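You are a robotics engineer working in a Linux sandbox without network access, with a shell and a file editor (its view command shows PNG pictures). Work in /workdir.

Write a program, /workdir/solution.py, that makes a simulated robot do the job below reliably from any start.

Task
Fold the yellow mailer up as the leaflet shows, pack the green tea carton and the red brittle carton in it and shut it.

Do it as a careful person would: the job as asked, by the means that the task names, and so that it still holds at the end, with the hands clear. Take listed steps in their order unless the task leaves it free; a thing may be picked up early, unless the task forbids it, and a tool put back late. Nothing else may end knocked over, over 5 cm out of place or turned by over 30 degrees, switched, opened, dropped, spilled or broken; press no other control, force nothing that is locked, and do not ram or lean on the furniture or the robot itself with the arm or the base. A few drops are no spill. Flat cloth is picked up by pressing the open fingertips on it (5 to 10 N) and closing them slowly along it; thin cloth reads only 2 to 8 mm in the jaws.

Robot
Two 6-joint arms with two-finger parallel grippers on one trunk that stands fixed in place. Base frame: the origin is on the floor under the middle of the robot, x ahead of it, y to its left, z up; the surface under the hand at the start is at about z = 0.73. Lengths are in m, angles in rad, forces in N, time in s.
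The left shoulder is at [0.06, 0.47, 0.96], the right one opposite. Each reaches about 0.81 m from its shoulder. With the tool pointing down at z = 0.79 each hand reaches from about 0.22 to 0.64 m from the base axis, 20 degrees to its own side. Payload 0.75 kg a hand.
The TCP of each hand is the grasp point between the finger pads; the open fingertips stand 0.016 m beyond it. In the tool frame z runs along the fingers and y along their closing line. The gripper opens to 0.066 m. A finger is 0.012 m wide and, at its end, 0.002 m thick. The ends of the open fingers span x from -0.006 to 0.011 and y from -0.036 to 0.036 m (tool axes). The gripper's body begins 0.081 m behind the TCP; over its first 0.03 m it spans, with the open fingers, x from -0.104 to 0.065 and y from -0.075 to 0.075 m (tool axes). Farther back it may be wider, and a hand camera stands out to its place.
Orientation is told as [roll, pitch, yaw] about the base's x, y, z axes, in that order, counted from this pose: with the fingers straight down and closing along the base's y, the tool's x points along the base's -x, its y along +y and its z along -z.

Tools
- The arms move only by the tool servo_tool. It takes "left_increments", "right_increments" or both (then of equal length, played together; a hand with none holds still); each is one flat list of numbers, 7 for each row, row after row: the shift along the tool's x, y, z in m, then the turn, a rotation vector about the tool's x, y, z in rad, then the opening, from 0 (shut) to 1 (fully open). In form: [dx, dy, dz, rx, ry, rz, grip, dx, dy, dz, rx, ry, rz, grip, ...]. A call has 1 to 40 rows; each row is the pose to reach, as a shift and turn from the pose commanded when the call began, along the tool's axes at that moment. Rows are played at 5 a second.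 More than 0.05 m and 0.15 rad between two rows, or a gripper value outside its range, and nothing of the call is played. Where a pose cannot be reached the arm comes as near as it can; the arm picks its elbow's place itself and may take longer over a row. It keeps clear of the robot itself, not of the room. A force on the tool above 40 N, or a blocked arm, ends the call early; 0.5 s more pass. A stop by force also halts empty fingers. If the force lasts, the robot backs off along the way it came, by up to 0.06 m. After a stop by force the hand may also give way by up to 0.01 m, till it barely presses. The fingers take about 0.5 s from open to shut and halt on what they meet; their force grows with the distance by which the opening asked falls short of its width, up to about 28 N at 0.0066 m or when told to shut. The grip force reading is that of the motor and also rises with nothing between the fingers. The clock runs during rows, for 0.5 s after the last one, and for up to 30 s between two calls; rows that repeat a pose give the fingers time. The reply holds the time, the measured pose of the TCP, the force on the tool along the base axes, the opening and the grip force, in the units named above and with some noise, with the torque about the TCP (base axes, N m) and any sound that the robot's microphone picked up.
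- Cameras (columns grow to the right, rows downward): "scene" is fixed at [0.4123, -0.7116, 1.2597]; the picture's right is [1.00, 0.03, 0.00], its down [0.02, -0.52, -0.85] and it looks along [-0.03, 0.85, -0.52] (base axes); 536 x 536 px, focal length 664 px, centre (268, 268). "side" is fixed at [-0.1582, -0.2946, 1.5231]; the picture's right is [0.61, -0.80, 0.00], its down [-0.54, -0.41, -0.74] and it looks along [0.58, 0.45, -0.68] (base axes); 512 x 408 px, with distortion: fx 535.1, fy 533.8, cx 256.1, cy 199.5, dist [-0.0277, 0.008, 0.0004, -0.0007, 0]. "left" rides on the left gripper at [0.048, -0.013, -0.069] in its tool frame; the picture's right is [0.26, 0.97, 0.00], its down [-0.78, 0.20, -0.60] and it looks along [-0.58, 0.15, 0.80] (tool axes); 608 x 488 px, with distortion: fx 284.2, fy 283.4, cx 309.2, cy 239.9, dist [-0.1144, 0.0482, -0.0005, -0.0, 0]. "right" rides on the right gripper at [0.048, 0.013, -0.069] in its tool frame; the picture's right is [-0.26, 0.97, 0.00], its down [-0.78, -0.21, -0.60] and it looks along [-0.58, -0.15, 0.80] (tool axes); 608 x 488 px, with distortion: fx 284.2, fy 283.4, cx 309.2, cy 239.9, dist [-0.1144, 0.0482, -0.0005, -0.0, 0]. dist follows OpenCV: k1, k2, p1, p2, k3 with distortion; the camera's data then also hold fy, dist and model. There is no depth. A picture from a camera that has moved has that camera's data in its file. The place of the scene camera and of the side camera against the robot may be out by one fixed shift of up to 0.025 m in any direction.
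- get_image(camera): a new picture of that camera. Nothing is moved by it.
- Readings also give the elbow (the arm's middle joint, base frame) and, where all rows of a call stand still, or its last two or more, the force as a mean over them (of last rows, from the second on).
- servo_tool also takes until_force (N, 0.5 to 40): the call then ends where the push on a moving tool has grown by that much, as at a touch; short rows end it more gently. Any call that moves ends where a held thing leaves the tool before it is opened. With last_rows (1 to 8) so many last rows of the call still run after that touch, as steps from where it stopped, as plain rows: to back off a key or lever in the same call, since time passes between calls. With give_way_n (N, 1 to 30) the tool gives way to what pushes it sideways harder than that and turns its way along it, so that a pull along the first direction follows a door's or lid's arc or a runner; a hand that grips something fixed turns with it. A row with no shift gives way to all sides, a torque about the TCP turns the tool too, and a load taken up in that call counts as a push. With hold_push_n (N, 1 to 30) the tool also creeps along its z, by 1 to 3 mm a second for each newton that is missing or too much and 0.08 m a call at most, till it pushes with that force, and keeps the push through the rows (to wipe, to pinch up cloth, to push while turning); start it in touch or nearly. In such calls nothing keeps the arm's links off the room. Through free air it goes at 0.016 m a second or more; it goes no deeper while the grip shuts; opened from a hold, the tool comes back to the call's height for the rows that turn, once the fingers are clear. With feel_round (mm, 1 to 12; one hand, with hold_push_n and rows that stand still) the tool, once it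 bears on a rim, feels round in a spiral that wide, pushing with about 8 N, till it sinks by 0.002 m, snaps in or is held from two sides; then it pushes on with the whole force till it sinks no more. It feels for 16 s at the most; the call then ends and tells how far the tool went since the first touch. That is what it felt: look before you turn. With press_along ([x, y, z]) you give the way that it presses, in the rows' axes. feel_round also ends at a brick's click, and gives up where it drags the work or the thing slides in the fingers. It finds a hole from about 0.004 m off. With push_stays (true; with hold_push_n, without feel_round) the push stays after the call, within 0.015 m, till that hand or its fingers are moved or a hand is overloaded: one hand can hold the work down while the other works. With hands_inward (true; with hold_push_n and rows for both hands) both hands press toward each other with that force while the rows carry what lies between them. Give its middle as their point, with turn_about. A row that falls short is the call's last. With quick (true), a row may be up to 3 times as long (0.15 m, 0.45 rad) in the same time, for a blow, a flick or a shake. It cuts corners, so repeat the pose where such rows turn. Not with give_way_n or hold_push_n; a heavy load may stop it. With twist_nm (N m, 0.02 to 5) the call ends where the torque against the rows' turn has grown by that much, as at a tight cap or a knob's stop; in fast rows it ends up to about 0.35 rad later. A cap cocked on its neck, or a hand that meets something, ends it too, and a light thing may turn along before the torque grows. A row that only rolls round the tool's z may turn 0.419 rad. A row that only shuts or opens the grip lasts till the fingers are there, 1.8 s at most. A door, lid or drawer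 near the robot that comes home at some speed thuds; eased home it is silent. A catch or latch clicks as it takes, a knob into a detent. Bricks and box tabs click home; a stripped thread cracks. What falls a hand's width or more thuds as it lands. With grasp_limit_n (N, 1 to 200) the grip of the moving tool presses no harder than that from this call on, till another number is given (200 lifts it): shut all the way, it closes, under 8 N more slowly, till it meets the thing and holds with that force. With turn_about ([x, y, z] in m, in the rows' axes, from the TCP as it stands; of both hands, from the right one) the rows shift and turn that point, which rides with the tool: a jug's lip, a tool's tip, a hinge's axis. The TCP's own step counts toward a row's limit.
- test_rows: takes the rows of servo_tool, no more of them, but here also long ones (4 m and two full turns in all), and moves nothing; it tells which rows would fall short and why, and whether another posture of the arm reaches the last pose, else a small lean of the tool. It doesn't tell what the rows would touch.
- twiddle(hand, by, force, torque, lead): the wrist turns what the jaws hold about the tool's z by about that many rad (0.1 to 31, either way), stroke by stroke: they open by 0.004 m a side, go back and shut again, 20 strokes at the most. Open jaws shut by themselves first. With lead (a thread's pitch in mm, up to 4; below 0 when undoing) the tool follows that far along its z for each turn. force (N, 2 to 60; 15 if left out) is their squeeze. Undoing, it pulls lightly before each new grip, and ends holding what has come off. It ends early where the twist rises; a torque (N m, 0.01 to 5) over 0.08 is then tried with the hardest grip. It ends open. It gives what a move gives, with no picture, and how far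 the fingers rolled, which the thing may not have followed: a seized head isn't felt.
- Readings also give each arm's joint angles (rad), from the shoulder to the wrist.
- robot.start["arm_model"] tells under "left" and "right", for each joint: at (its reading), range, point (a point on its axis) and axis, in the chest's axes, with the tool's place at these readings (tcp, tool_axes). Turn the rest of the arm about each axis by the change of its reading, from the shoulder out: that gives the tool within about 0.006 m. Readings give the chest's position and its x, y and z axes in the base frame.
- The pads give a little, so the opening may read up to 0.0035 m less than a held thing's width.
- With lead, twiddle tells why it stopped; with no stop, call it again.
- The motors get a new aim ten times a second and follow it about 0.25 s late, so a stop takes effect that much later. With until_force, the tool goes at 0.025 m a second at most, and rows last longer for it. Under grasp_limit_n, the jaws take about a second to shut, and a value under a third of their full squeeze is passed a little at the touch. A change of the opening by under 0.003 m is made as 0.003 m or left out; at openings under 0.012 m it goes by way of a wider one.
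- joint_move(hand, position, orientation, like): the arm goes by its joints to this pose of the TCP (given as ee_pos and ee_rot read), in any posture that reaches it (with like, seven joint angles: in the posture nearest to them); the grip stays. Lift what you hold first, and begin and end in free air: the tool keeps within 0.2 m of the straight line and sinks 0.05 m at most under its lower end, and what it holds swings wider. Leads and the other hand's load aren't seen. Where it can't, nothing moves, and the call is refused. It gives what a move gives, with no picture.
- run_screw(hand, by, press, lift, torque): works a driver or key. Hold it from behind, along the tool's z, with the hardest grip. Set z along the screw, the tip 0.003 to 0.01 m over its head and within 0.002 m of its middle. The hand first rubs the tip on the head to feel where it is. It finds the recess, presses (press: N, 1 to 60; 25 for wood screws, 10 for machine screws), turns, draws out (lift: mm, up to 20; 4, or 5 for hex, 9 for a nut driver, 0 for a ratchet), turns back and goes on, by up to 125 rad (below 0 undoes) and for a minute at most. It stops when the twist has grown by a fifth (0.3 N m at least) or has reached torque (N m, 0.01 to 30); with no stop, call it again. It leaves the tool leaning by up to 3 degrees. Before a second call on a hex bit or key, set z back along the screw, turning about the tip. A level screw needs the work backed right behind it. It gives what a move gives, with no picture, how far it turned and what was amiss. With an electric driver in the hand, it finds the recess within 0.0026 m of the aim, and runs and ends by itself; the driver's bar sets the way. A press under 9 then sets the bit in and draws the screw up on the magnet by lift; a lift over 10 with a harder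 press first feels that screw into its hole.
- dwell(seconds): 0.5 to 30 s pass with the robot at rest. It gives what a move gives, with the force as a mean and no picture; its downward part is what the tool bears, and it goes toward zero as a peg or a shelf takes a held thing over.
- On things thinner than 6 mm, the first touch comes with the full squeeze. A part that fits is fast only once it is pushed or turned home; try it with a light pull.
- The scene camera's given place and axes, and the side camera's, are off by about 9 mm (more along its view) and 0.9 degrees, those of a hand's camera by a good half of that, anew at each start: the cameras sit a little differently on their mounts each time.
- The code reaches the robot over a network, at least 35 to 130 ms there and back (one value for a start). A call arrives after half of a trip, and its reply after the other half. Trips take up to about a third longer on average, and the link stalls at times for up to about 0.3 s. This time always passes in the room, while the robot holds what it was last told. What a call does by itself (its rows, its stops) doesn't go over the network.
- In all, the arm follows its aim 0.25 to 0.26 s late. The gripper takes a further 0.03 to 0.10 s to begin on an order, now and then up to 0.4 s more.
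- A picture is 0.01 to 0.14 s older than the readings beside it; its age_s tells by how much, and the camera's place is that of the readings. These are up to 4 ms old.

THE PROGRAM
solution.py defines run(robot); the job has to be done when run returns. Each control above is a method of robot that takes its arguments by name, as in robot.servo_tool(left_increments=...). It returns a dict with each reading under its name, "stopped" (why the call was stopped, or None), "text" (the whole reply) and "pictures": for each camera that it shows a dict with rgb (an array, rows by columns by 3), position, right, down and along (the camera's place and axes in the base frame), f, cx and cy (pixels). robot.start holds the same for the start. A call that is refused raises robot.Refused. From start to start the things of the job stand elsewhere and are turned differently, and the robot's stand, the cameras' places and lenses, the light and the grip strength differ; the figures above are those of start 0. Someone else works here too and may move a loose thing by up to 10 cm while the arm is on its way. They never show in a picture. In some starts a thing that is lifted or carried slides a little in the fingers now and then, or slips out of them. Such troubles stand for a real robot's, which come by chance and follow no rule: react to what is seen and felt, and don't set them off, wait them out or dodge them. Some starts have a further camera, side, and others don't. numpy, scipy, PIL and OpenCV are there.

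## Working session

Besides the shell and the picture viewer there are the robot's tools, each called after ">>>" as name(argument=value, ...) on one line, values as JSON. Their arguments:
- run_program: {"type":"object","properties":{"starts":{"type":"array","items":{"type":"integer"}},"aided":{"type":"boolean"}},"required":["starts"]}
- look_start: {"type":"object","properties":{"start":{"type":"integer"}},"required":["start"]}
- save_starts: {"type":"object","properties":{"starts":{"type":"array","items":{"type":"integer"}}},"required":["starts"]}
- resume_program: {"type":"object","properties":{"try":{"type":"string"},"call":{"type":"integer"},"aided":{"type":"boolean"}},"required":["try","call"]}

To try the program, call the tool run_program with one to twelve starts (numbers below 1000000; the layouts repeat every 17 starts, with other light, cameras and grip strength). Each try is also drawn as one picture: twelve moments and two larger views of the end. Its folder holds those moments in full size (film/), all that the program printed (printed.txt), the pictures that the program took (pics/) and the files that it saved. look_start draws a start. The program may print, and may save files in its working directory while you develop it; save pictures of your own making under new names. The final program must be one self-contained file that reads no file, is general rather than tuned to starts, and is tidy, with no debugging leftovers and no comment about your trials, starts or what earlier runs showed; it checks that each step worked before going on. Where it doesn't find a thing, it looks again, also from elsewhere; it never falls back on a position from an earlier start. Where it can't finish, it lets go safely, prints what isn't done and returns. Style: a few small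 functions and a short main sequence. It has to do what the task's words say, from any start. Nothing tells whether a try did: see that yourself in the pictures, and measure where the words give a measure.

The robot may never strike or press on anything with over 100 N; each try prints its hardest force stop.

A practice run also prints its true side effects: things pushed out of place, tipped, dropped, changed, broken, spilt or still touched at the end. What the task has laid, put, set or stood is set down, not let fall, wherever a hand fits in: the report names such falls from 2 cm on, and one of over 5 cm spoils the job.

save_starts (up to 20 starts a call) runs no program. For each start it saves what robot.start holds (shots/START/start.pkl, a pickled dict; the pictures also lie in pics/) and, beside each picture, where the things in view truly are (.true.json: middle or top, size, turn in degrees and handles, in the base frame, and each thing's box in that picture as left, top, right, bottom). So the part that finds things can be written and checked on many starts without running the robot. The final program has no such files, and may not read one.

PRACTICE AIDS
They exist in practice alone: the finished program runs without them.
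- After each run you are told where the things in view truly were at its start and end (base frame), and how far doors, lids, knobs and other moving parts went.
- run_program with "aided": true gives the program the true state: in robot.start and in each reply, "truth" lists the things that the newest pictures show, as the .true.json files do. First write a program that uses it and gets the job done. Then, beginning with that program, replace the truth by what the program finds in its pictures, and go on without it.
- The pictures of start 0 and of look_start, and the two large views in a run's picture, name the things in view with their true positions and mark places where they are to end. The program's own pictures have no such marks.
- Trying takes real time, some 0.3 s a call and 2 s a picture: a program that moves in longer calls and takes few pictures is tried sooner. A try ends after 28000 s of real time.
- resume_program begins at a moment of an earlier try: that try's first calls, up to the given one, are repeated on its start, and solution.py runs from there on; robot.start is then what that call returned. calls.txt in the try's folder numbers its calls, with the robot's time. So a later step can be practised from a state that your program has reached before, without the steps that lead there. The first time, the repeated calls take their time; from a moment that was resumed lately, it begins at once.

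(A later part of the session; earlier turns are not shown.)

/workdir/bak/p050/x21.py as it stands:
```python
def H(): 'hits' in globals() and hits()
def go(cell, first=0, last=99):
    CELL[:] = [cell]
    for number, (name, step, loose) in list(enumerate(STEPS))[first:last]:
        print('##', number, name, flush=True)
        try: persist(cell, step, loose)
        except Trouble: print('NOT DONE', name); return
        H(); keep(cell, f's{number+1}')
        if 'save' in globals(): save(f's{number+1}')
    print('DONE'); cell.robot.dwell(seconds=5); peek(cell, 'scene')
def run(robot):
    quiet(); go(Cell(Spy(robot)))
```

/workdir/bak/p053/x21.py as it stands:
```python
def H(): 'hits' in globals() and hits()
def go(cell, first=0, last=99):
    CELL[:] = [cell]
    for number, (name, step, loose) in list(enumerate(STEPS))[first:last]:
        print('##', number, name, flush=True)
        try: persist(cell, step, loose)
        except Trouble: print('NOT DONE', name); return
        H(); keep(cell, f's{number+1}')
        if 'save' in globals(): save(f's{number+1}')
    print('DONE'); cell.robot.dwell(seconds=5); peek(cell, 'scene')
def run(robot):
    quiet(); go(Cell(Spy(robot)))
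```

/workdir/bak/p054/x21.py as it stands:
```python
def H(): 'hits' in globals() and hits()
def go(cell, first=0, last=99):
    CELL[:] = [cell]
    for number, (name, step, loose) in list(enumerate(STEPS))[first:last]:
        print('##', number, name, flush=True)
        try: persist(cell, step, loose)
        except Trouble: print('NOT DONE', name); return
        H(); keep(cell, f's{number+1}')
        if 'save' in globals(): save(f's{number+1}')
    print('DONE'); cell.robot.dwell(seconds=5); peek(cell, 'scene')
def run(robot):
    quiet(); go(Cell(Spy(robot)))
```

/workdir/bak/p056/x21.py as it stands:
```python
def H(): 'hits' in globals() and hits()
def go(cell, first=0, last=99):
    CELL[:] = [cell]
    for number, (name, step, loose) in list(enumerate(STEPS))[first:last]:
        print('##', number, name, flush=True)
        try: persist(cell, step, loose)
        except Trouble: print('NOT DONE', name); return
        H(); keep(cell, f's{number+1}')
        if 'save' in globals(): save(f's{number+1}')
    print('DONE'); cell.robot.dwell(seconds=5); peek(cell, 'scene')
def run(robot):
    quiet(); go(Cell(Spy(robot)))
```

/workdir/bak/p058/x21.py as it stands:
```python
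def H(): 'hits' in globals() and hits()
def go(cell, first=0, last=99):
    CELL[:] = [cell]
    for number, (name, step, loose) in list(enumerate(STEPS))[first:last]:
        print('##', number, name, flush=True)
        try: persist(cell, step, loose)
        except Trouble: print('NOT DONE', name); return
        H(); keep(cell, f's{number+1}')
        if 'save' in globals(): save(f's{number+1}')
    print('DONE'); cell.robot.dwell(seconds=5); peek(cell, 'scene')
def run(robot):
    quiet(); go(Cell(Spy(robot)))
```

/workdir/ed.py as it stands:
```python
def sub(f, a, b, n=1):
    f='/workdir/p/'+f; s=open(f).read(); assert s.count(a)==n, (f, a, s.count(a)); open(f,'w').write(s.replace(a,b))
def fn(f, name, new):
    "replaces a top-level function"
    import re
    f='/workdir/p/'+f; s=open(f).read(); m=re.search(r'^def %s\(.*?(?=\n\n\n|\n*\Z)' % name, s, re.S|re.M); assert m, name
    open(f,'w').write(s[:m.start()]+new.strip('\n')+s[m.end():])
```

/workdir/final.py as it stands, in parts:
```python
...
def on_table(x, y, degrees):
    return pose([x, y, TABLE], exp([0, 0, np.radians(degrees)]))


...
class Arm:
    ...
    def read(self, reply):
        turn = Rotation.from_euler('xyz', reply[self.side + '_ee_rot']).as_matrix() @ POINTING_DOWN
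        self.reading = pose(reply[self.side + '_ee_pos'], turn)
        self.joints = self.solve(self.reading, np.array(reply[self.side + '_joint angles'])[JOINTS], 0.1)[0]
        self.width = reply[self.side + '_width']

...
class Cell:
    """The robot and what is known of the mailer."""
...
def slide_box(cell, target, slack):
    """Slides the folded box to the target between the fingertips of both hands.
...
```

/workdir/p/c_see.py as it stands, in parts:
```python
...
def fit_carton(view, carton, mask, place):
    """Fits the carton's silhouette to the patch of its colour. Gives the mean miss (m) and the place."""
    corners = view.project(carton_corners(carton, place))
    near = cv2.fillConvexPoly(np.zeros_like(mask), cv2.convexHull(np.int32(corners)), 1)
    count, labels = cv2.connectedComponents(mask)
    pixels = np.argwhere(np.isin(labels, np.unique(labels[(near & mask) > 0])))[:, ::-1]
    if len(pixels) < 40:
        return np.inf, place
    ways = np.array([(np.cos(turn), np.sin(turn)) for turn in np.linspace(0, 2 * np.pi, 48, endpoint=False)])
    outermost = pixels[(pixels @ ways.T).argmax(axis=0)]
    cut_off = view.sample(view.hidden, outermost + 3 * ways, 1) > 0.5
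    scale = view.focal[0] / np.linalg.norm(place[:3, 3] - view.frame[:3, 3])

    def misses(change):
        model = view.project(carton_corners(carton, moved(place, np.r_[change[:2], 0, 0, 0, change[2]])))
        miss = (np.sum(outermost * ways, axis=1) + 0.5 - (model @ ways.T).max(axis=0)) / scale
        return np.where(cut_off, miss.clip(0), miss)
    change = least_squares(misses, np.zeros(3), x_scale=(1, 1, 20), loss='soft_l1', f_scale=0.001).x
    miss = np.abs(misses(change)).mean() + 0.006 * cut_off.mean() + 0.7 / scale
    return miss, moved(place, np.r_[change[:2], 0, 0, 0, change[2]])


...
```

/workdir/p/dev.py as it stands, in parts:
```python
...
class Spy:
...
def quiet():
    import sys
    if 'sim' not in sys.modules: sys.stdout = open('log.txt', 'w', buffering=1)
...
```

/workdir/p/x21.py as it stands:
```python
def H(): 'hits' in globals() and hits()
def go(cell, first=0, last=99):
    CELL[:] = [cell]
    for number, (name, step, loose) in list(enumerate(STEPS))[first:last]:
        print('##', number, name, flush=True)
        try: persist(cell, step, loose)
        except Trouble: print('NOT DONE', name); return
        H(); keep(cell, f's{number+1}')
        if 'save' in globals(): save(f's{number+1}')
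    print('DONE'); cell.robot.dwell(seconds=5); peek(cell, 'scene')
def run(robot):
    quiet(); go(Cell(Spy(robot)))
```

```bash
cd /workdir && cat > /tmp/names.py <<'E'
import ast, builtins, symtable, sys
src=open('final.py').read(); t=symtable.symtable(src,'f','exec')
glob={s.get_name() for s in t.get_symbols() if s.is_assigned() or s.is_imported() or s.is_namespace()}
used=set()
def walk(tb,path):
    for s in tb.get_symbols():
        if s.is_referenced() and (s.is_global() or tb is t):
            used.add(s.get_name())
            if s.get_name() not in glob and not hasattr(builtins,s.get_name()): print('undefined',path,s.get_name())
        if tb is not t and s.is_local() and not s.is_referenced() and s.get_name()!='_' :
            def inner(tb2): return any(any(x.get_name()==s.get_name() and x.is_free() for x in c.get_symbols()) or inner(c) for c in tb2.get_children())
            if not inner(tb) and tb.get_type()!='class': print('unused local',path,s.get_name())
    for c in tb.get_children(): walk(c,path+'/'+c.get_name())
walk(t,'')
print('unused globals',glob-used)
E
python3 /tmp/names.py; sleep 280; cat /tmp/smoke1.txt | tail -70; diff <(cat bak/p058/[a-w]_*.py) <(cat p/[a-w]_*.py) | wc -l
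```

```text
unused local /Arm/between self
unused local /View/__init__ weight
unused local /View/sample self
unused local /View/outline shown
unused local /View/outline/genexpr .0
unused local /View/match/genexpr .0
unused local /rate frames
unused local /rate reach
unused local /rate/genexpr .0
unused local /rate/genexpr .0
unused local /fit/genexpr .0
unused local /seek/genexpr .0
unused local /fit_carton count
unused local /Cell/move ends
unused local /place_camera/genexpr .0
unused local /calibrate middle
unused local /calibrate posture
unused local /calibrate/genexpr .0
unused local /support/genexpr .0
unused local /drag pull
unused local /slide_box at
unused local /side_creases side
unused local /in_box/genexpr .0
unused local /pack level
unused local /wings_are_in/genexpr .0
unused local /take_wings/genexpr .0
unused local /tuck_wings/both keys
unused local /tuck_wings/genexpr .0
unused local /run/genexpr .0
unused globals {'name', 'run'}
   HITS LOW/l.f 11 ROW/r.f 10 green tea carton/l.p f 13 l.rail/lid ~0mm
## 10 pack the red carton
     located None 334,-116
     located None 334,-116
     hover True 1,1,0,0,0,0 14
248 t428 gripped 14 err 0,0,0 w42 F 0,0,9 | 352,60 -0 | 
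     red 335,-115,730 90 true 336,-115,738 90 tilt 0
250 t433 set err 0,0,0 w42 F -1,0,8 | 351,60 -0 | 
     red 344,59,752 90 true 345,58,760 90 tilt 0
259   SEE 159 0.57 348,59,0 moved -3,0,0 vs -2,-1,0 LFE 80(89) LBE 77(89) LWT 99(89) LIW 79(90) RFE 79(89) RBE 75(89) RWT 92(89) RIW 83(90)
     in box 0.97
   HITS red brittle carton/r.p f 6 r.rail/lid ~3mm
## 11 fold the tuck flap
261 t445 hug err 0,0,1 w-2 F -10,16,16 | 348,60 -1 | 
261 t445 hug err 0,0,1 w-2 F -10,-19,14 | 348,60 -1 | 
266   SEE 146 0.57 361,25,0 moved -3,-1,0 vs -3,-1,0 TF 4(-0) LFE 80(89) LBE 75(89) LWT 99(89) LIW 80(90) RFE 80(89) RBE 76(89) RWT 94(89) RIW 84(91)
268 t455 pinched err -2,-2,1 w3 F -15,8,7 | 372,26 -1 tilt 4 | lid 13 TF -4.3
269 t460 twist err 0,0,4 w2 F -13,7,15 | 376,26 -1 tilt 2 | lid 10 TF 110 LLW -6.6
270 t465 tuck free err 0,0,0 w40 F 13,-6,-9 | 376,27 -1 | TF 56 LLW -1.2
275   SEE 171 0.62 373,27,-1 moved 13,1,-1 vs -2,0,0 TF 62(56) LFE 80(89) LBE 76(89) LWT 96(89) LIW 76(90) RFE 81(89) RBE 79(89) RIW 84(91)
   HITS LOW/l.f 15 ROW/r.f 11 lid/r.p f 11 RLW/r.p f 5 TF/l.p f 12 l.rail/LLW ~6mm LLW/l.f 0
## 12 shut the lid
276 t472 side pinch err 2,-1,1 w2 F -12,4,9 | 378,28 -1 | lid 0.4 LWT 88
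277 t480 lid down err 1,0,2 w3 F 11,-3,-11 | 384,34 -3 | FW 88 BW 91 lid 78 LWT 95 LIW 84 LLW -11 RWT 92 RIW 87 RLW -16
278 t484 lid up err 1,-1,2 w2 F -14,3,12 | 359,55 -14 tilt 2 | BW 81 lid 24 LWT 90 LIW 90 LLW 13 RWT 89 RIW 90 RLW -3.6
282   SEE 127 0.59 357,55,-14 moved -16,28,-14 vs -2,0,0 TF 61(57) LFE 80(89) LBE 76(89) LWT 96(90) LIW 76(90) LLW -0(13) RFE 80(89) RBE 77(89) RIW 82(90)
283 t490 pinched err 1,1,0 w2 F -9,-12,5 | 359,56 -14 tilt 3 | RLW -1.3
284 t492 handed err 0,0,0 w46 F -4,-1,-7 | 352,53 -11 tilt 4 | lid 26 LLW 2.1 RLW 2.3
285 t500 pinched err 0,0,0 w-2 F -14,9,5 | 332,44 -4 tilt 15 | lid 38 RLW 8.2
Trouble: the wings are not in the fingers.
285 t500 TROUBLE  | 332,44 -4 tilt 15 | 
297   SEE 153 0.60 331,36,3 moved -26,-19,17 vs -3,0,0 lid 44 TF 57 LFE 81(89) LBE 74(89) LWT 100(90) LIW 75(90) RFE 82(89) RBE 81(89) ROW 105(89) RIW 82(90)
302   SEE 116 0.54 331,36,3 moved 0,0,0 vs -3,0,0 LFE 82(89) LBE 78(89) LOW 84(89) LWT 106(90) LIW 75(90) RFE 81(89) RBE 79(89) ROW 110(89) RIW 84(90)
304 t520 hug err 0,1,1 w-2 F -10,17,17 | 332,37 3 | lid 43 LBE 92 RLW -1.1
304 t520 hug err 0,0,1 w-2 F -10,-19,14 | 332,37 3 | 
309   SEE 145 0.57 361,24,0 moved -3,-2,0 vs -4,0,0 LFE 80(89) LBE 77(89) LOW 90 LWT 106(89) LIW 75(90) RFE 80(89) RBE 78(89) ROW 90 RWT 94(89) RIW 85(90)
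310 t528 side pinch err 0,-1,0 w2 F -10,5,11 | 360,26 -2 | LBE 89
311 t534 lid down err 0,-1,1 w2 F 6,-3,-8 | 348,34 -11 | BW 87 lid 82 LWT 94 LIW 85 LLW -9.6 RWT 92 RIW 87 RLW -12
312 t538 lid up err 0,0,0 w2 F -13,3,9 | 330,72 -28 tilt 2 | BW 81 lid 26 LWT 90 LIW 90 LLW 26 RWT 89 RIW 90 RLW -1.3
316   SEE 85 0.56 330,74,-28 moved -31,50,-28 vs 0,2,0 lid 24 TF 62(57) LFE 80(89) LBE 77(89) LOW 95(89) LWT 100(90) LIW 69(90) LLW 0(26) RFE 80(89) RBE 73(89) RWT 91 RIW 83(90)
317 t545 pinched err 3,1,1 w2 F -6,-14,6 | 331,78 -28 tilt 4 | lid 28
318 t547 handed err 0,0,0 w46 F -21,2,9 | 327,78 -26 tilt 6 | LLW 8.0
319 t556 pinched err 0,0,0 w-2 F -15,9,5 | 306,74 -19 tilt 14 | lid 38 LLW 10 RLW 7.0
Trouble: the wings are not in the fingers.
319 t556 TROUBLE  | 306,74 -19 tilt 14 | 
331   SEE 145 0.68 298,65,-11 moved -31,-10,18 vs -2,0,0 lid 48 TF 57 LFE 79(89) LBE 76(89) LOW 90 LWT 100(89) LIW 67(90) LLW 9 RFE 82(89) RBE 67(89) RIW 83(90)
336   SEE 113 0.53 297,65,-11 moved -2,1,0 vs -3,0,0 LFE 82(89) LBE 78(89) LOW 80(89) LWT 101(89) LIW 65(90) RFE 81(89) RBE 75(89) RIW 79(90)
338 t576 hug err 0,1,1 w-2 F -9,16,17 | 296,67 -12 | lid 47 RLW -1.0
338 t576 hug err -1,0,1 w-2 F -7,-21,16 | 296,67 -12 | 
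343   SEE 152 0.57 355,33,-2 moved -9,7,-2 vs -3,0,0 LFE 78(89) LBE 76(89) LOW 90 LWT 100(89) LIW 65(90) RFE 79(89) RBE 74(89) RIW 75(90)
344 t585 side pinch err 0,-1,0 w2 F -9,4,11 | 356,34 -2 | LLW 0.6
345 t591 lid down err 0,-1,1 w3 F 9,-3,-10 | 356,36 -5 | BW 86 lid 84 LWT 93 LIW 87 LLW -11 RWT 91 RIW 88 RLW -13
346 t595 lid up err 0,1,0 w2 F -13,3,10 | 337,61 -14 tilt 8 | BW 81 lid 29 LWT 89 LIW 90 LLW 12 RWT 89 RIW 90 RLW -1.6
350   SEE 55 0.45 336,64,-14 moved -19,31,-12 vs 0,3,0 BW 75(81) lid 28 TF 64(57) LFE 78(89) LBE 76(89) LWT 100(89) LIW 65(90) LLW 0(12) RFE 83(89) RBE 73(89) RIW 77(90)
351 t601 pinched err 1,0,0 w2 F -9,-12,5 | 337,66 -14 tilt 10 | lid 32 RLW 1.1
352 t603 handed err 0,0,0 w46 F -4,-1,-7 | 333,64 -12 tilt 11 | lid 34
353 t611 pinched err 1,5,-2 w-2 F -12,11,5 | 337,63 -17 tilt 25 | lid 47 LLW 23 RLW -2.6
Trouble: the wings are not in the fingers.
353 t611 TROUBLE  | 337,63 -17 tilt 25 | 
365   SEE 134 0.63 332,40,-2 moved -5,-24,11 vs -2,0,0 BW 82 lid 49 TF 57 LFE 76(89) LBE 75(89) LOW 84(89) LWT 99(89) LIW 66(90) LLW 10 RFE 82(89) RBE 81(89) ROW 80(89) RIW 80(90)
370   SEE 123 0.55 330,41,-2 moved -2,0,0 vs -3,0,0 FW 88 LFE 82(89) LBE 79(89) LOW 80(89) LWT 101(89) LIW 66(90) RFE 82(89) RBE 79(89) ROW 88 RIW 78(90)
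372 t630 hug err 0,0,1 w-2 F -10,17,17 | 331,41 -3 | LLW 10
372 t630 hug err 0,-1,1 w-2 F -9,-20,15 | 331,41 -3 | 
377   SEE 161 0.60 361,28,-1 moved -3,2,-1 vs -3,-1,0 LFE 80(89) LBE 77(89) LOW 90 LWT 102(89) LIW 66(90) RFE 81(89) RBE 76(89) RIW 76(90)
378 t638 side pinch err 0,-1,0 w1 F -10,4,11 | 361,29 -2 | LLW 1.3
379 t644 lid down err 1,-1,1 w3 F 9,-3,-10 | 359,31 -5 | BW 86 lid 84 LWT 93 LIW 87 LLW -11 RWT 92 RIW 88 RLW -13
380 t648 lid up err 0,1,0 w2 F -13,4,10 | 341,57 -15 tilt 6 | BW 81 lid 27 LWT 89 LIW 90 LLW 13 RWT 89 RIW 90 RLW -1.3
384   SEE 67 0.47 340,59,-15 moved -21,31,-13 vs -1,2,0 BW 76(81) lid 27 TF 62(57) LFE 80(89) LBE 76(89) LWT 101(89) LIW 65(90) LLW 0(13) RFE 81(89) RBE 74(89) RIW 76(90)
385 t654 pinched err 3,0,1 w2 F -8,-12,6 | 339,64 -13 tilt 13 | lid 35 RLW 1.5
386 t656 handed err 0,0,0 w46 F -4,-1,-7 | 339,64 -13 tilt 13 | LLW 10
299
```

```bash
cd /workdir && pkill -f rep.py; python3 - <<'E'
from ed import *
sub('c_see.py',"count, labels = cv2.connectedComponents(mask)","labels = cv2.connectedComponents(mask)[1]")
E
grep -n "def tuck_wings" -A32 p/h_shut.py; cat ov; cat lg
```

```text
92:def tuck_wings(cell, high=12, low=40, angle=98):
93-    """Pinches both wings, turns them in at once, so that the box feels no net twist, and takes them down into the box.
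94-
95-    Fingers that have lost their wing would be caught behind it, so they go back up before they open.
96-    """
97-    def both(keys, options=None):
98-        cell.move(options=options, **{side: [pinch_wing(cell, side, *one) for one in keys] for side in SIDES})
99-    slide_box(cell, SHUTTING_PLACE, 0.012)
100-    if cell.angles['left lid wing'] < 30:
101-        set_lid(cell, high)
102-        take_wings(cell, 'left')
103-    else:
104-        take_wings(cell, *SIDES)
105-    cell.move(**{side: [pinch_wing(cell, side, turn, high) for turn in np.linspace(cell.angles[wing], 68, 11)]
106-                 for side, wing in zip(SIDES, WINGS)}); say(cell, 'twist', 'left')
107-    both([(68, high)] * 2 + [(turn, high) for turn in np.linspace(68, angle, 7)], {'grasp_limit_n': 4}); say(cell, 'cocked', 'left'); say(cell, 'cocked', 'right')
108-    both([(angle, lowered) for lowered in np.linspace(high, low, 9)[1:]] + [(angle, low)] * 3); say(cell, 'low', 'left')
109-    if not all(pinched(cell, side, 0.011) for side in SIDES):
110-        both([(angle, raised) for raised in np.linspace(low, high, 9)]); say(cell, 'raised', 'left')
111-        both([(90, high, 0.15)] + [(80, high, 0.3)] * 3 + [(76, high, 0.3, 55)], FIRM); say(cell, 'let go', 'left')
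112-        raise Trouble('a wing has slipped out of the fingers')
113-    both([(90, low, 0.15)] + [(84, low, 0.3)] * 4 + [(84, low + 4, 0.3, 34)], FIRM); say(cell, 'wings free', 'left')
114-    cell.move(**{side: [shifted(cell, side, (0, sign * 50, 8)), shifted(cell, side, (0, sign * 110, 40))]
115-                 for side, sign in SIDES.items()})
116-    cell.angles = {**with_lid(cell, low - 3), **dict.fromkeys(WINGS, 87)}
117-    survey(cell, 'right', 'lid', *WINGS)
118-    check(wings_are_in(cell), 'the wings are not inside')
119-
120-
121-def over_box(cell, tip, tilt, width=0., push=(0, 0, 0), step=8):
122-    """A key for the right hand from above, with the jaws along x and the front fingertip at a place."""
123-    frame = cell.place @ pose(tip / 1000) @ about((0, -1, 0), tilt)
124-    held = key('right', frame, (width / 2, 0, 2), -90, 32, -90, width / 66, step=step)
#!/bin/bash
for d in /workdir/runs/$1_start*; do echo "== ${d##*start}: $(awk '/^## /{s=$2} /^Trouble/{sub(/Trouble: /,""); printf "[%s] %s ", s, substr($0,1,60)} /left the tool/{printf "(%s:lt) ", s} /DONE/{printf "%s", $0}' $d/log.txt)"; done
#!/bin/bash
# lg run [from-step]
awk -v a="${2:-0}" -v b="${3:-99}" '/^## /{on=($2>=a && $2<=b)} on' runs/$1/log.txt | grep -v "^STATE\|misfit\|so far[^']*'\]" | sed -E "s/'stops so far[^']*', //; s/ \(the readings are from after the stop\)//" | sed -E 's/ (L|R)(FE|BE|WT|IW) -?[0-9]+\((8[0-9]|9[0-9])\)//g; s/; the commanded pose is now the measured one//' | cut -c1-200
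```

```bash
cd /workdir && cat > p/x25.py <<'E'
def hooks():
    global pinch_wing, tuck_wings, STEPS
    name = os.path.basename(os.getcwd()); print('CWD', name)
    if name.endswith('start108'):
        old = STEPS[12][1]
        def first(cell):
            if not cell.attempt: slide_box(cell, on_table(0.364, -0.05, 0), 0.01); print('HOOK far right')
            old(cell)
        STEPS = STEPS[:12] + ((STEPS[12][0], first, STEPS[12][2]),)
    if name.endswith('start109'):
        tw = tuck_wings
        def tuck_wings(cell): print('HOOK jam', cell.attempt); tw(cell, angle=86 if not cell.attempt else 98)
    if name.endswith(('start110', 'start106')):
        pw, n = pinch_wing, [0]; who = 'left' if name.endswith('start110') else 'right'
        def pinch_wing(cell, side, turn, slope, grip=0., back=0., step=15):
            if side == who and turn == 98 and slope > 13 and n[0] < 8:
                n[0] += 1
                grip, back = {3: (.1, 0), 4: (.1, 30), 5: (0, 30), 6: (0, 15)}.get(n[0], (grip, back))
                if n[0] == 3: print('HOOK slip')
            return pw(cell, side, turn, slope, grip, back, step)
def run(robot):
    quiet(); hooks(); go(Cell(Spy(robot)))
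E
./mkp p/x21.py p/x25.py
```

```text
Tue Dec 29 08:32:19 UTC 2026
```

>>> run_program(starts=[86,87,90,92,97,100,102,105,106,108,109,110], aided=true)

```text
start 86: the program ran to its end; ended at 679 s after 327 calls; force stops 0; side effects: none; picture: runs/059_start86/film.png
truly, at the start (base frame, m): yellow mailer middle [0.33, 0.088, 0.731], turned -81.0 degrees; green tea carton middle [0.539, 0.328, 0.739], turned 161.0 degrees; yellow mailer inside top [0.334, 0.088, 0.733], turned -81.0 degrees; red brittle carton middle [0.558, -0.118, 0.738], turned 147.0 degrees; yellow mailer left back ear middle [0.399, 0.215, 0.731], turned to 0.0 degrees (shut 90.0, open 0.0); yellow mailer left wall top middle [0.305, 0.248, 0.731], turned to 0.0 degrees (shut 90.0, open 0.0); yellow mailer left outer wall middle [0.31, 0.212, 0.731], turned to -0.0 degrees (shut 90.0, open 0.0); yellow mailer left inner wall middle [0.299, 0.282, 0.731], turned to 0.0 degrees (shut 90.0, open 0.0); yellow mailer right outer wall middle [0.35, -0.037, 0.731], turned to -0.0 degrees (shut 90.0, open 0.0); yellow mailer right wall top middle [0.356, -0.072, 0.731], turned to 0.0 degrees (shut 90.0, open 0.0); yellow mailer left lid wing middle [0.488, 0.22, 0.731], turned to -0.0 degrees (shut 90.0, open 0.0); yellow mailer right inner wall middle [0.361, -0.107, 0.731], turned to 0.0 degrees (shut 90.0, open 0.0); yellow mailer right front ear middle [0.262, -0.04, 0.731], turned to -0.0 degrees (shut 90.0, open 0.0); yellow mailer right back ear middle [0.435, -0.012, 0.731], turned to 0.0 degrees (shut 90.0, open 0.0); yellow mailer back wall middle [0.418, 0.102, 0.731], turned to -0.0 degrees (shut 90.0, open 0.0); yellow mailer left front ear middle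 [0.225, 0.187, 0.731], turned to -0.0 degrees (shut 90.0, open 0.0)
truly, at the end (base frame, m): yellow mailer right wall top middle [0.372, -0.063, 0.796], turned to 93.3 degrees (shut 90.0, open 0.0); yellow mailer left wall top middle [0.373, 0.117, 0.796], turned to 94.8 degrees (shut 90.0, open 0.0); yellow mailer right outer wall middle [0.372, -0.067, 0.764], turned to 89.6 degrees (shut 90.0, open 0.0); yellow mailer left outer wall middle [0.373, 0.12, 0.764], turned to 89.6 degrees (shut 90.0, open 0.0); yellow mailer right lid wing middle [0.373, -0.056, 0.771], turned to 89.0 degrees (shut 90.0, open 0.0); yellow mailer left lid wing middle [0.374, 0.109, 0.771], turned to 89.0 degrees (shut 90.0, open 0.0); yellow mailer right inner wall middle [0.372, -0.06, 0.764], turned to 86.1 degrees (shut 90.0, open 0.0); yellow mailer left inner wall middle [0.373, 0.113, 0.764], turned to 84.6 degrees (shut 90.0, open 0.0); banded mug middle [0.389, -0.325, 0.77], turned -174.0 degrees; banded cup middle [0.282, -0.324, 0.762], turned -174.0 degrees; yellow mailer lid middle [0.373, 0.027, 0.795], turned to 90.4 degrees (shut 90.0, open 0.0); yellow mailer tuck flap middle [0.319, 0.027, 0.764], turned to 89.2 degrees (shut 90.0, open 0.0); yellow mailer front wall middle [0.316, 0.027, 0.764], turned to 89.2 degrees (shut 90.0, open 0.0); yellow mailer back wall middle [0.429, 0.027, 0.764], turned to 91.2 degrees (shut 90.0, open 0.0); brass spoon middle [0.49, -0.32, 0.744], turned -90.0 degrees; cup tray middle [0.34, -0.37, 0.738], turned -90.0 degrees
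truly, parts that move: yellow mailer left back ear turns from 90 (shut) to 0 (open) degrees: 0 at the start, -3.8 to 157.2 on the way, 89.5 at the end; yellow mailer left wall top turns from 90 (shut) to 0 (open) degrees: 0 at the start, 0 to 95.8 on the way, 94.8 at the end; yellow mailer left outer wall turns from 90 (shut) to 0 (open) degrees: -0 at the start, -0.4 to 90.4 on the way, 89.6 at the end; yellow mailer left inner wall turns from 90 (shut) to 0 (open) degrees: 0 at the start, 0 to 109.4 on the way, 84.6 at the end; yellow mailer right outer wall turns from 90 (shut) to 0 (open) degrees: -0 at the start, -0 to 90.4 on the way, 89.6 at the end; yellow mailer right wall top turns from 90 (shut) to 0 (open) degrees: 0 at the start, -0.5 to 93.3 on the way, 93.3 at the end; yellow mailer left lid wing turns from 90 (shut) to 0 (open) degrees: -0 at the start, -23.5 to 91 on the way, 89 at the end; yellow mailer right inner wall turns from 90 (shut) to 0 (open) degrees: 0 at the start, 0 to 109.3 on the way, 86.1 at the end

start 87: the program ran to its end; ended at 661 s after 328 calls; force stops 0; side effects: none; picture: runs/059_start87/film.png
truly, at the start (base frame, m): yellow mailer middle [0.352, 0.161, 0.731], turned -71.0 degrees; green tea carton middle [0.317, 0.508, 0.739], turned -63.0 degrees; yellow mailer inside top [0.356, 0.162, 0.733], turned -71.0 degrees; red brittle carton middle [0.522, -0.138, 0.738], turned 7.0 degrees; yellow mailer right front ear middle [0.307, 0.024, 0.731], turned to -0.0 degrees (shut 90.0, open 0.0); yellow mailer front wall middle [0.268, 0.132, 0.731], turned to 0.0 degrees (shut 90.0, open 0.0); yellow mailer right outer wall middle [0.393, 0.042, 0.731], turned to -0.0 degrees (shut 90.0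, open 0.0); yellow mailer right wall top middle [0.405, 0.008, 0.731], turned to 0.0 degrees (shut 90.0, open 0.0); yellow mailer right inner wall middle [0.416, -0.026, 0.731], turned to 0.0 degrees (shut 90.0, open 0.0); yellow mailer right back ear middle [0.473, 0.081, 0.731], turned to 0.0 degrees (shut 90.0, open 0.0); yellow mailer left front ear middle [0.232, 0.241, 0.731], turned to -0.0 degrees (shut 90.0, open 0.0); yellow mailer back wall middle [0.437, 0.19, 0.731], turned to -0.0 degrees (shut 90.0, open 0.0); yellow mailer left wall top middle [0.3, 0.314, 0.731], turned to 0.0 degrees (shut 90.0, open 0.0); yellow mailer left outer wall middle [0.311, 0.28, 0.731], turned to -0.0 degrees (shut 90.0, open 0.0); yellow mailer left inner wall middle [0.288, 0.347, 0.731], turned to 0.0 degrees (shut 90.0, open 0.0); yellow mailer left back ear middle [0.398, 0.298, 0.731], turned to 0.0 degrees (shut 90.0, open 0.0)
truly, at the end (base frame, m): yellow mailer middle [0.362, 0.034, 0.731], turned -90.0 degrees; yellow mailer left wall top middle [0.362, 0.124, 0.796], turned to 94.7 degrees (shut 90.0, open 0.0); yellow mailer right wall top middle [0.362, -0.056, 0.796], turned to 93.3 degrees (shut 90.0, open 0.0); yellow mailer left outer wall middle [0.362, 0.127, 0.764], turned to 89.6 degrees (shut 90.0, open 0.0); yellow mailer left lid wing middle [0.363, 0.116, 0.77], turned to 89.1 degrees (shut 90.0, open 0.0); yellow mailer right outer wall middle [0.362, -0.06, 0.764], turned to 89.6 degrees (shut 90.0, open 0.0); yellow mailer left inner wall middle [0.362, 0.12, 0.764], turned to 84.6 degrees (shut 90.0, open 0.0); yellow mailer right lid wing middle [0.363, -0.049, 0.77], turned to 89.1 degrees (shut 90.0, open 0.0); yellow mailer right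 inner wall middle [0.362, -0.053, 0.764], turned to 86.1 degrees (shut 90.0, open 0.0); banded mug middle [0.389, -0.325, 0.77], turned -174.0 degrees; banded cup middle [0.282, -0.324, 0.762], turned -174.0 degrees; yellow mailer lid middle [0.362, 0.034, 0.794], turned to 91.2 degrees (shut 90.0, open 0.0); yellow mailer tuck flap middle [0.308, 0.034, 0.763], turned to 88.4 degrees (shut 90.0, open 0.0); yellow mailer front wall middle [0.305, 0.034, 0.764], turned to 89.2 degrees (shut 90.0, open 0.0); yellow mailer back wall middle [0.418, 0.034, 0.764], turned to 91.2 degrees (shut 90.0, open 0.0); cup tray middle [0.34, -0.37, 0.738], turned -90.0 degrees
truly, parts that move: yellow mailer right front ear turns from 90 (shut) to 0 (open) degrees: -0 at the start, -34.1 to 150.3 on the way, 89.5 at the end; yellow mailer front wall turns from 90 (shut) to 0 (open) degrees: 0 at the start, 0 to 148.6 on the way, 89.2 at the end; yellow mailer right outer wall turns from 90 (shut) to 0 (open) degrees: -0 at the start, -0 to 90.4 on the way, 89.6 at the end; yellow mailer right wall top turns from 90 (shut) to 0 (open) degrees: 0 at the start, -0.5 to 93.3 on the way, 93.3 at the end; yellow mailer right inner wall turns from 90 (shut) to 0 (open) degrees: 0 at the start, 0 to 108.4 on the way, 86.1 at the end; yellow mailer right back ear turns from 90 (shut) to 0 (open) degrees: 0 at the start, -3.2 to 155.7 on the way, 89.5 at the end; yellow mailer left front ear turns from 90 (shut) to 0 (open) degrees: -0 at the start, -34.1 to 149.4 on the way, 89.5 at the end; yellow mailer back wall turns from 90 (shut) to 0 (open) degrees: -0 at the start, -0 to 136.9 on the way, 91.2 at the end

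start 90: the program ran to its end; ended at 759 s after 385 calls; force stops 0; side effects: none; picture: runs/059_start90/film.png
truly, at the start (base frame, m): yellow mailer middle [0.274, 0.15, 0.731], turned -122.0 degrees; green tea carton middle [0.24, 0.523, 0.739], turned 169.0 degrees; yellow mailer inside top [0.278, 0.148, 0.733], turned -122.0 degrees; red brittle carton middle [0.299, -0.122, 0.738], turned 178.0 degrees; yellow mailer right back ear middle [0.287, 0.006, 0.731], turned to 0.0 degrees (shut 90.0, open 0.0); yellow mailer right outer wall middle [0.207, 0.043, 0.731], turned to -0.0 degrees (shut 90.0, open 0.0); yellow mailer back wall middle [0.35, 0.102, 0.731], turned to -0.0 degrees (shut 90.0, open 0.0); yellow mailer right wall top middle [0.188, 0.013, 0.731], turned to 0.0 degrees (shut 90.0, open 0.0); yellow mailer right lid wing middle [0.368, -0.034, 0.731], turned to 0.0 degrees (shut 90.0, open 0.0); yellow mailer right inner wall middle [0.17, -0.017, 0.731], turned to 0.0 degrees (shut 90.0, open 0.0); yellow mailer lid middle [0.424, 0.056, 0.731], turned to -0.0 degrees (shut 90.0, open 0.0); yellow mailer right front ear middle [0.139, 0.099, 0.731], turned to -0.0 degrees (shut 90.0, open 0.0); yellow mailer front wall middle [0.199, 0.197, 0.731], turned to 0.0 degrees (shut 90.0, open 0.0); yellow mailer left back ear middle [0.41, 0.201, 0.731], turned to 0.0 degrees (shut 90.0, open 0.0); yellow mailer tuck flap middle [0.495, 0.011, 0.731], turned to -0.0 degrees (shut 90.0, open 0.0); yellow mailer left outer wall middle [0.341, 0.256, 0.731], turned to -0.0 degrees (shut 90.0, open 0.0)
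truly, at the end (base frame, m): yellow mailer right wall top middle [0.367, -0.065, 0.796], turned to 93.4 degrees (shut 90.0, open 0.0); yellow mailer left wall top middle [0.365, 0.115, 0.796], turned to 94.6 degrees (shut 90.0, open 0.0); banded mug middle [0.339, -0.274, 0.77], turned -174.0 degrees; yellow mailer right outer wall middle [0.367, -0.069, 0.764], turned to 89.6 degrees (shut 90.0, open 0.0); yellow mailer right lid wing middle [0.368, -0.058, 0.771], turned to 89.0 degrees (shut 90.0, open 0.0); yellow mailer left outer wall middle [0.365, 0.118, 0.764], turned to 89.6 degrees (shut 90.0, open 0.0); yellow mailer left lid wing middle [0.366, 0.107, 0.771], turned to 89.0 degrees (shut 90.0, open 0.0); yellow mailer right inner wall middle [0.367, -0.062, 0.764], turned to 85.9 degrees (shut 90.0, open 0.0); yellow mailer left inner wall middle [0.365, 0.111, 0.764], turned to 84.7 degrees (shut 90.0, open 0.0); banded cup middle [0.232, -0.274, 0.762], turned -174.0 degrees; brass spoon middle [0.44, -0.27, 0.744], turned -90.0 degrees; spoon rest middle [0.461, -0.271, 0.735], turned -90.0 degrees; yellow mailer lid middle [0.366, 0.025, 0.795], turned to 90.7 degrees (shut 90.0, open 0.0); brass spoon middle [0.482, -0.27, 0.744], turned -90.0 degrees; banded mug middle [0.339, -0.366, 0.77], turned 177.0 degrees; cup tray middle [0.29, -0.32, 0.738], turned -90.0 degrees
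truly, parts that move: yellow mailer right back ear turns from 90 (shut) to 0 (open) degrees: 0 at the start, -9.7 to 154.9 on the way, 89.5 at the end; yellow mailer right outer wall turns from 90 (shut) to 0 (open) degrees: -0 at the start, -0 to 90.4 on the way, 89.6 at the end; yellow mailer back wall turns from 90 (shut) to 0 (open) degrees: -0 at the start, -0 to 140.9 on the way, 91.2 at the end; yellow mailer right wall top turns from 90 (shut) to 0 (open) degrees: 0 at the start, -0.5 to 93.5 on the way, 93.4 at the end; yellow mailer right lid wing turns from 90 (shut) to 0 (open) degrees: 0 at the start, -18.8 to 96.3 on the way, 89 at the end; yellow mailer right inner wall turns from 90 (shut) to 0 (open) degrees: 0 at the start, 0 to 108.4 on the way, 85.9 at the end; yellow mailer lid turns from 90 (shut) to 0 (open) degrees: -0 at the start, -5.6 to 90.7 on the way, 90.7 at the end; yellow mailer right front ear turns from 90 (shut) to 0 (open) degrees: -0 at the start, -29.7 to 147.9 on the way, 89.5 at the end

start 92: the program ran to its end; ended at 729 s after 373 calls; force stops 0; side effects: none; picture: runs/059_start92/film.png
truly, at the start (base frame, m): yellow mailer middle [0.402, 0.142, 0.731], turned -75.0 degrees; green tea carton middle [0.455, 0.463, 0.739], turned 60.0 degrees; yellow mailer inside top [0.406, 0.143, 0.733], turned -75.0 degrees; red brittle carton middle [0.383, -0.189, 0.738], turned -31.0 degrees; yellow mailer right front ear middle [0.348, 0.008, 0.731], turned to -0.0 degrees (shut 90.0, open 0.0); yellow mailer front wall middle [0.317, 0.118, 0.731], turned to 0.0 degrees (shut 90.0, open 0.0); yellow mailer right outer wall middle [0.436, 0.02, 0.731], turned to -0.0 degrees (shut 90.0, open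 0.0); yellow mailer right wall top middle [0.445, -0.014, 0.731], turned to 0.0 degrees (shut 90.0, open 0.0); yellow mailer right inner wall middle [0.455, -0.048, 0.731], turned to 0.0 degrees (shut 90.0, open 0.0); yellow mailer left inner wall middle [0.35, 0.332, 0.731], turned to 0.0 degrees (shut 90.0, open 0.0); yellow mailer left wall top middle [0.359, 0.298, 0.731], turned to 0.0 degrees (shut 90.0, open 0.0); yellow mailer left front ear middle [0.287, 0.229, 0.731], turned to -0.0 degrees (shut 90.0, open 0.0); yellow mailer right back ear middle [0.517, 0.054, 0.731], turned to 0.0 degrees (shut 90.0, open 0.0); yellow mailer left back ear middle [0.456, 0.276, 0.731], turned to 0.0 degrees (shut 90.0, open 0.0); yellow mailer left outer wall middle [0.369, 0.263, 0.731], turned to -0.0 degrees (shut 90.0, open 0.0); yellow mailer back wall middle [0.488, 0.166, 0.731], turned to -0.0 degrees (shut 90.0, open 0.0)
truly, at the end (base frame, m): yellow mailer middle [0.367, 0.033, 0.731], turned -93.0 degrees; yellow mailer right wall top middle [0.363, -0.057, 0.796], turned to 93.2 degrees (shut 90.0, open 0.0); yellow mailer left wall top middle [0.371, 0.123, 0.796], turned to 94.7 degrees (shut 90.0, open 0.0); yellow mailer right outer wall middle [0.363, -0.06, 0.764], turned to 89.6 degrees (shut 90.0, open 0.0); yellow mailer left outer wall middle [0.372, 0.127, 0.764], turned to 89.6 degrees (shut 90.0, open 0.0); yellow mailer right lid wing middle [0.364, -0.049, 0.771], turned to 89.0 degrees (shut 90.0, open 0.0); yellow mailer left lid wing middle [0.372, 0.115, 0.771], turned to 89.0 degrees (shut 90.0, open 0.0); yellow mailer right inner wall middle [0.363, -0.053, 0.764], turned to 86.1 degrees (shut 90.0, open 0.0); yellow mailer left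 inner wall middle [0.371, 0.119, 0.764], turned to 84.7 degrees (shut 90.0, open 0.0); banded cup middle [0.382, -0.324, 0.762], turned -174.0 degrees; yellow mailer lid middle [0.368, 0.033, 0.795], turned to 90.1 degrees (shut 90.0, open 0.0); yellow mailer tuck flap middle [0.313, 0.036, 0.765], turned to 89.5 degrees (shut 90.0, open 0.0); yellow mailer front wall middle [0.31, 0.036, 0.764], turned to 89.2 degrees (shut 90.0, open 0.0); banded mug middle [0.489, -0.324, 0.77], turned -174.0 degrees; yellow mailer back wall middle [0.423, 0.031, 0.764], turned to 91.2 degrees (shut 90.0, open 0.0); cup tray middle [0.44, -0.37, 0.738], turned -90.0 degrees
truly, parts that move: yellow mailer right front ear turns from 90 (shut) to 0 (open) degrees: -0 at the start, -36.1 to 149.3 on the way, 89.5 at the end; yellow mailer front wall turns from 90 (shut) to 0 (open) degrees: 0 at the start, 0 to 149.1 on the way, 89.2 at the end; yellow mailer right outer wall turns from 90 (shut) to 0 (open) degrees: -0 at the start, -0 to 90.4 on the way, 89.6 at the end; yellow mailer right wall top turns from 90 (shut) to 0 (open) degrees: 0 at the start, -0.5 to 93.3 on the way, 93.2 at the end; yellow mailer right inner wall turns from 90 (shut) to 0 (open) degrees: 0 at the start, 0 to 109.3 on the way, 86.1 at the end; yellow mailer left inner wall turns from 90 (shut) to 0 (open) degrees: 0 at the start, 0 to 108.8 on the way, 84.7 at the end; yellow mailer left wall top turns from 90 (shut) to 0 (open) degrees: 0 at the start, 0 to 96 on the way, 94.7 at the end; yellow mailer left front ear turns from 90 (shut) to 0 (open) degrees: -0 at the start, -36.1 to 150.9 on the way, 89.5 at the end

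start 97: the program ran to its end; ended at 739 s after 381 calls; force stops 0; side effects: none; picture: runs/059_start97/film.png
truly, at the start (base frame, m): yellow mailer middle [0.421, 0.152, 0.731], turned -57.0 degrees; green tea carton middle [0.372, 0.458, 0.739], turned -3.0 degrees; yellow mailer inside top [0.425, 0.154, 0.733], turned -57.0 degrees; red brittle carton middle [0.379, -0.187, 0.738], turned 64.0 degrees; yellow mailer left back ear middle [0.433, 0.296, 0.731], turned to 0.0 degrees (shut 90.0, open 0.0); yellow mailer left lid wing middle [0.512, 0.337, 0.731], turned to -0.0 degrees (shut 90.0, open 0.0); yellow mailer left wall top middle [0.333, 0.288, 0.731], turned to 0.0 degrees (shut 90.0, open 0.0); yellow mailer left inner wall middle [0.314, 0.318, 0.731], turned to 0.0 degrees (shut 90.0, open 0.0); yellow mailer left outer wall middle [0.353, 0.258, 0.731], turned to -0.0 degrees (shut 90.0, open 0.0); yellow mailer back wall middle [0.496, 0.201, 0.731], turned to -0.0 degrees (shut 90.0, open 0.0); yellow mailer lid middle [0.57, 0.248, 0.731], turned to -0.0 degrees (shut 90.0, open 0.0); yellow mailer left front ear middle [0.285, 0.201, 0.731], turned to -0.0 degrees (shut 90.0, open 0.0); yellow mailer tuck flap middle [0.64, 0.293, 0.731], turned to -0.0 degrees (shut 90.0, open 0.0); yellow mailer right front ear middle [0.41, 0.008, 0.731], turned to -0.0 degrees (shut 90.0, open 0.0); yellow mailer front wall middle [0.347, 0.104, 0.731], turned to 0.0 degrees (shut 90.0, open 0.0); yellow mailer right lid wing middle [0.627, 0.159, 0.731], turned to 0.0 degrees (shut 90.0, open 0.0)
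truly, at the end (base frame, m): yellow mailer right wall top middle [0.365, -0.074, 0.796], turned to 92.7 degrees (shut 90.0, open 0.0); yellow mailer left wall top middle [0.364, 0.107, 0.796], turned to 93.8 degrees (shut 90.0, open 0.0); yellow mailer right outer wall middle [0.365, -0.077, 0.764], turned to 89.6 degrees (shut 90.0, open 0.0); yellow mailer right lid wing middle [0.366, -0.066, 0.77], turned to 89.0 degrees (shut 90.0, open 0.0); yellow mailer left outer wall middle [0.364, 0.11, 0.764], turned to 89.6 degrees (shut 90.0, open 0.0); yellow mailer right inner wall middle [0.365, -0.07, 0.764], turned to 86.7 degrees (shut 90.0, open 0.0); yellow mailer left lid wing middle [0.366, 0.099, 0.77], turned to 89.0 degrees (shut 90.0, open 0.0); yellow mailer left inner wall middle [0.365, 0.103, 0.764], turned to 85.5 degrees (shut 90.0, open 0.0); banded cup middle [0.382, -0.324, 0.762], turned -174.0 degrees; yellow mailer lid middle [0.365, 0.017, 0.794], turned to 90.9 degrees (shut 90.0, open 0.0); banded mug middle [0.489, -0.325, 0.77], turned -174.0 degrees; yellow mailer tuck flap middle [0.311, 0.016, 0.763], turned to 88.7 degrees (shut 90.0, open 0.0); yellow mailer front wall middle [0.308, 0.016, 0.764], turned to 89.2 degrees (shut 90.0, open 0.0); yellow mailer back wall middle [0.421, 0.017, 0.764], turned to 91.2 degrees (shut 90.0, open 0.0); cup tray middle [0.44, -0.37, 0.738], turned -90.0 degrees; banded cup middle [0.382, -0.417, 0.762], turned 177.0 degrees
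truly, parts that move: yellow mailer left back ear turns from 90 (shut) to 0 (open) degrees: 0 at the start, -10.2 to 156.1 on the way, 89.5 at the end; yellow mailer left lid wing turns from 90 (shut) to 0 (open) degrees: -0 at the start, -25.4 to 90.6 on the way, 89 at the end; yellow mailer left wall top turns from 90 (shut) to 0 (open) degrees: 0 at the start, 0 to 95.8 on the way, 93.8 at the end; yellow mailer left inner wall turns from 90 (shut) to 0 (open) degrees: 0 at the start, 0 to 110.2 on the way, 85.5 at the end; yellow mailer left outer wall turns from 90 (shut) to 0 (open) degrees: -0 at the start, -0 to 90.4 on the way, 89.6 at the end; yellow mailer back wall turns from 90 (shut) to 0 (open) degrees: -0 at the start, -0 to 141.1 on the way, 91.2 at the end; yellow mailer lid turns from 90 (shut) to 0 (open) degrees: -0 at the start, -5.9 to 90.9 on the way, 90.9 at the end; yellow mailer left front ear turns from 90 (shut) to 0 (open) degrees: -0 at the start, -27.9 to 150.8 on the way, 89.5 at the end

start 100: the program ran to its end; ended at 715 s after 376 calls; force stops 0; side effects: none; picture: runs/059_start100/film.png
truly, at the start (base frame, m): yellow mailer middle [0.307, 0.099, 0.731], turned -73.0 degrees; green tea carton middle [0.341, 0.451, 0.739], turned 115.0 degrees; yellow mailer inside top [0.311, 0.1, 0.733], turned -73.0 degrees; red brittle carton middle [0.55, -0.12, 0.738], turned 117.0 degrees; yellow mailer left back ear middle [0.357, 0.234, 0.731], turned to 0.0 degrees (shut 90.0, open 0.0); yellow mailer left lid wing middle [0.444, 0.252, 0.731], turned to -0.0 degrees (shut 90.0, open 0.0); yellow mailer left wall top middle [0.259, 0.253, 0.731], turned to 0.0 degrees (shut 90.0, open 0.0);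 yellow mailer left inner wall middle [0.249, 0.287, 0.731], turned to 0.0 degrees (shut 90.0, open 0.0); yellow mailer left outer wall middle [0.27, 0.219, 0.731], turned to -0.0 degrees (shut 90.0, open 0.0); yellow mailer back wall middle [0.392, 0.125, 0.731], turned to -0.0 degrees (shut 90.0, open 0.0); yellow mailer lid middle [0.476, 0.151, 0.731], turned to -0.0 degrees (shut 90.0, open 0.0); yellow mailer right front ear middle [0.257, -0.037, 0.731], turned to -0.0 degrees (shut 90.0, open 0.0); yellow mailer right outer wall middle [0.344, -0.022, 0.731], turned to -0.0 degrees (shut 90.0, open 0.0); yellow mailer right wall top middle [0.355, -0.056, 0.731], turned to 0.0 degrees (shut 90.0, open 0.0); yellow mailer right inner wall middle [0.365, -0.09, 0.731], turned to 0.0 degrees (shut 90.0, open 0.0); yellow mailer tuck flap middle [0.556, 0.176, 0.731], turned to -0.0 degrees (shut 90.0, open 0.0)
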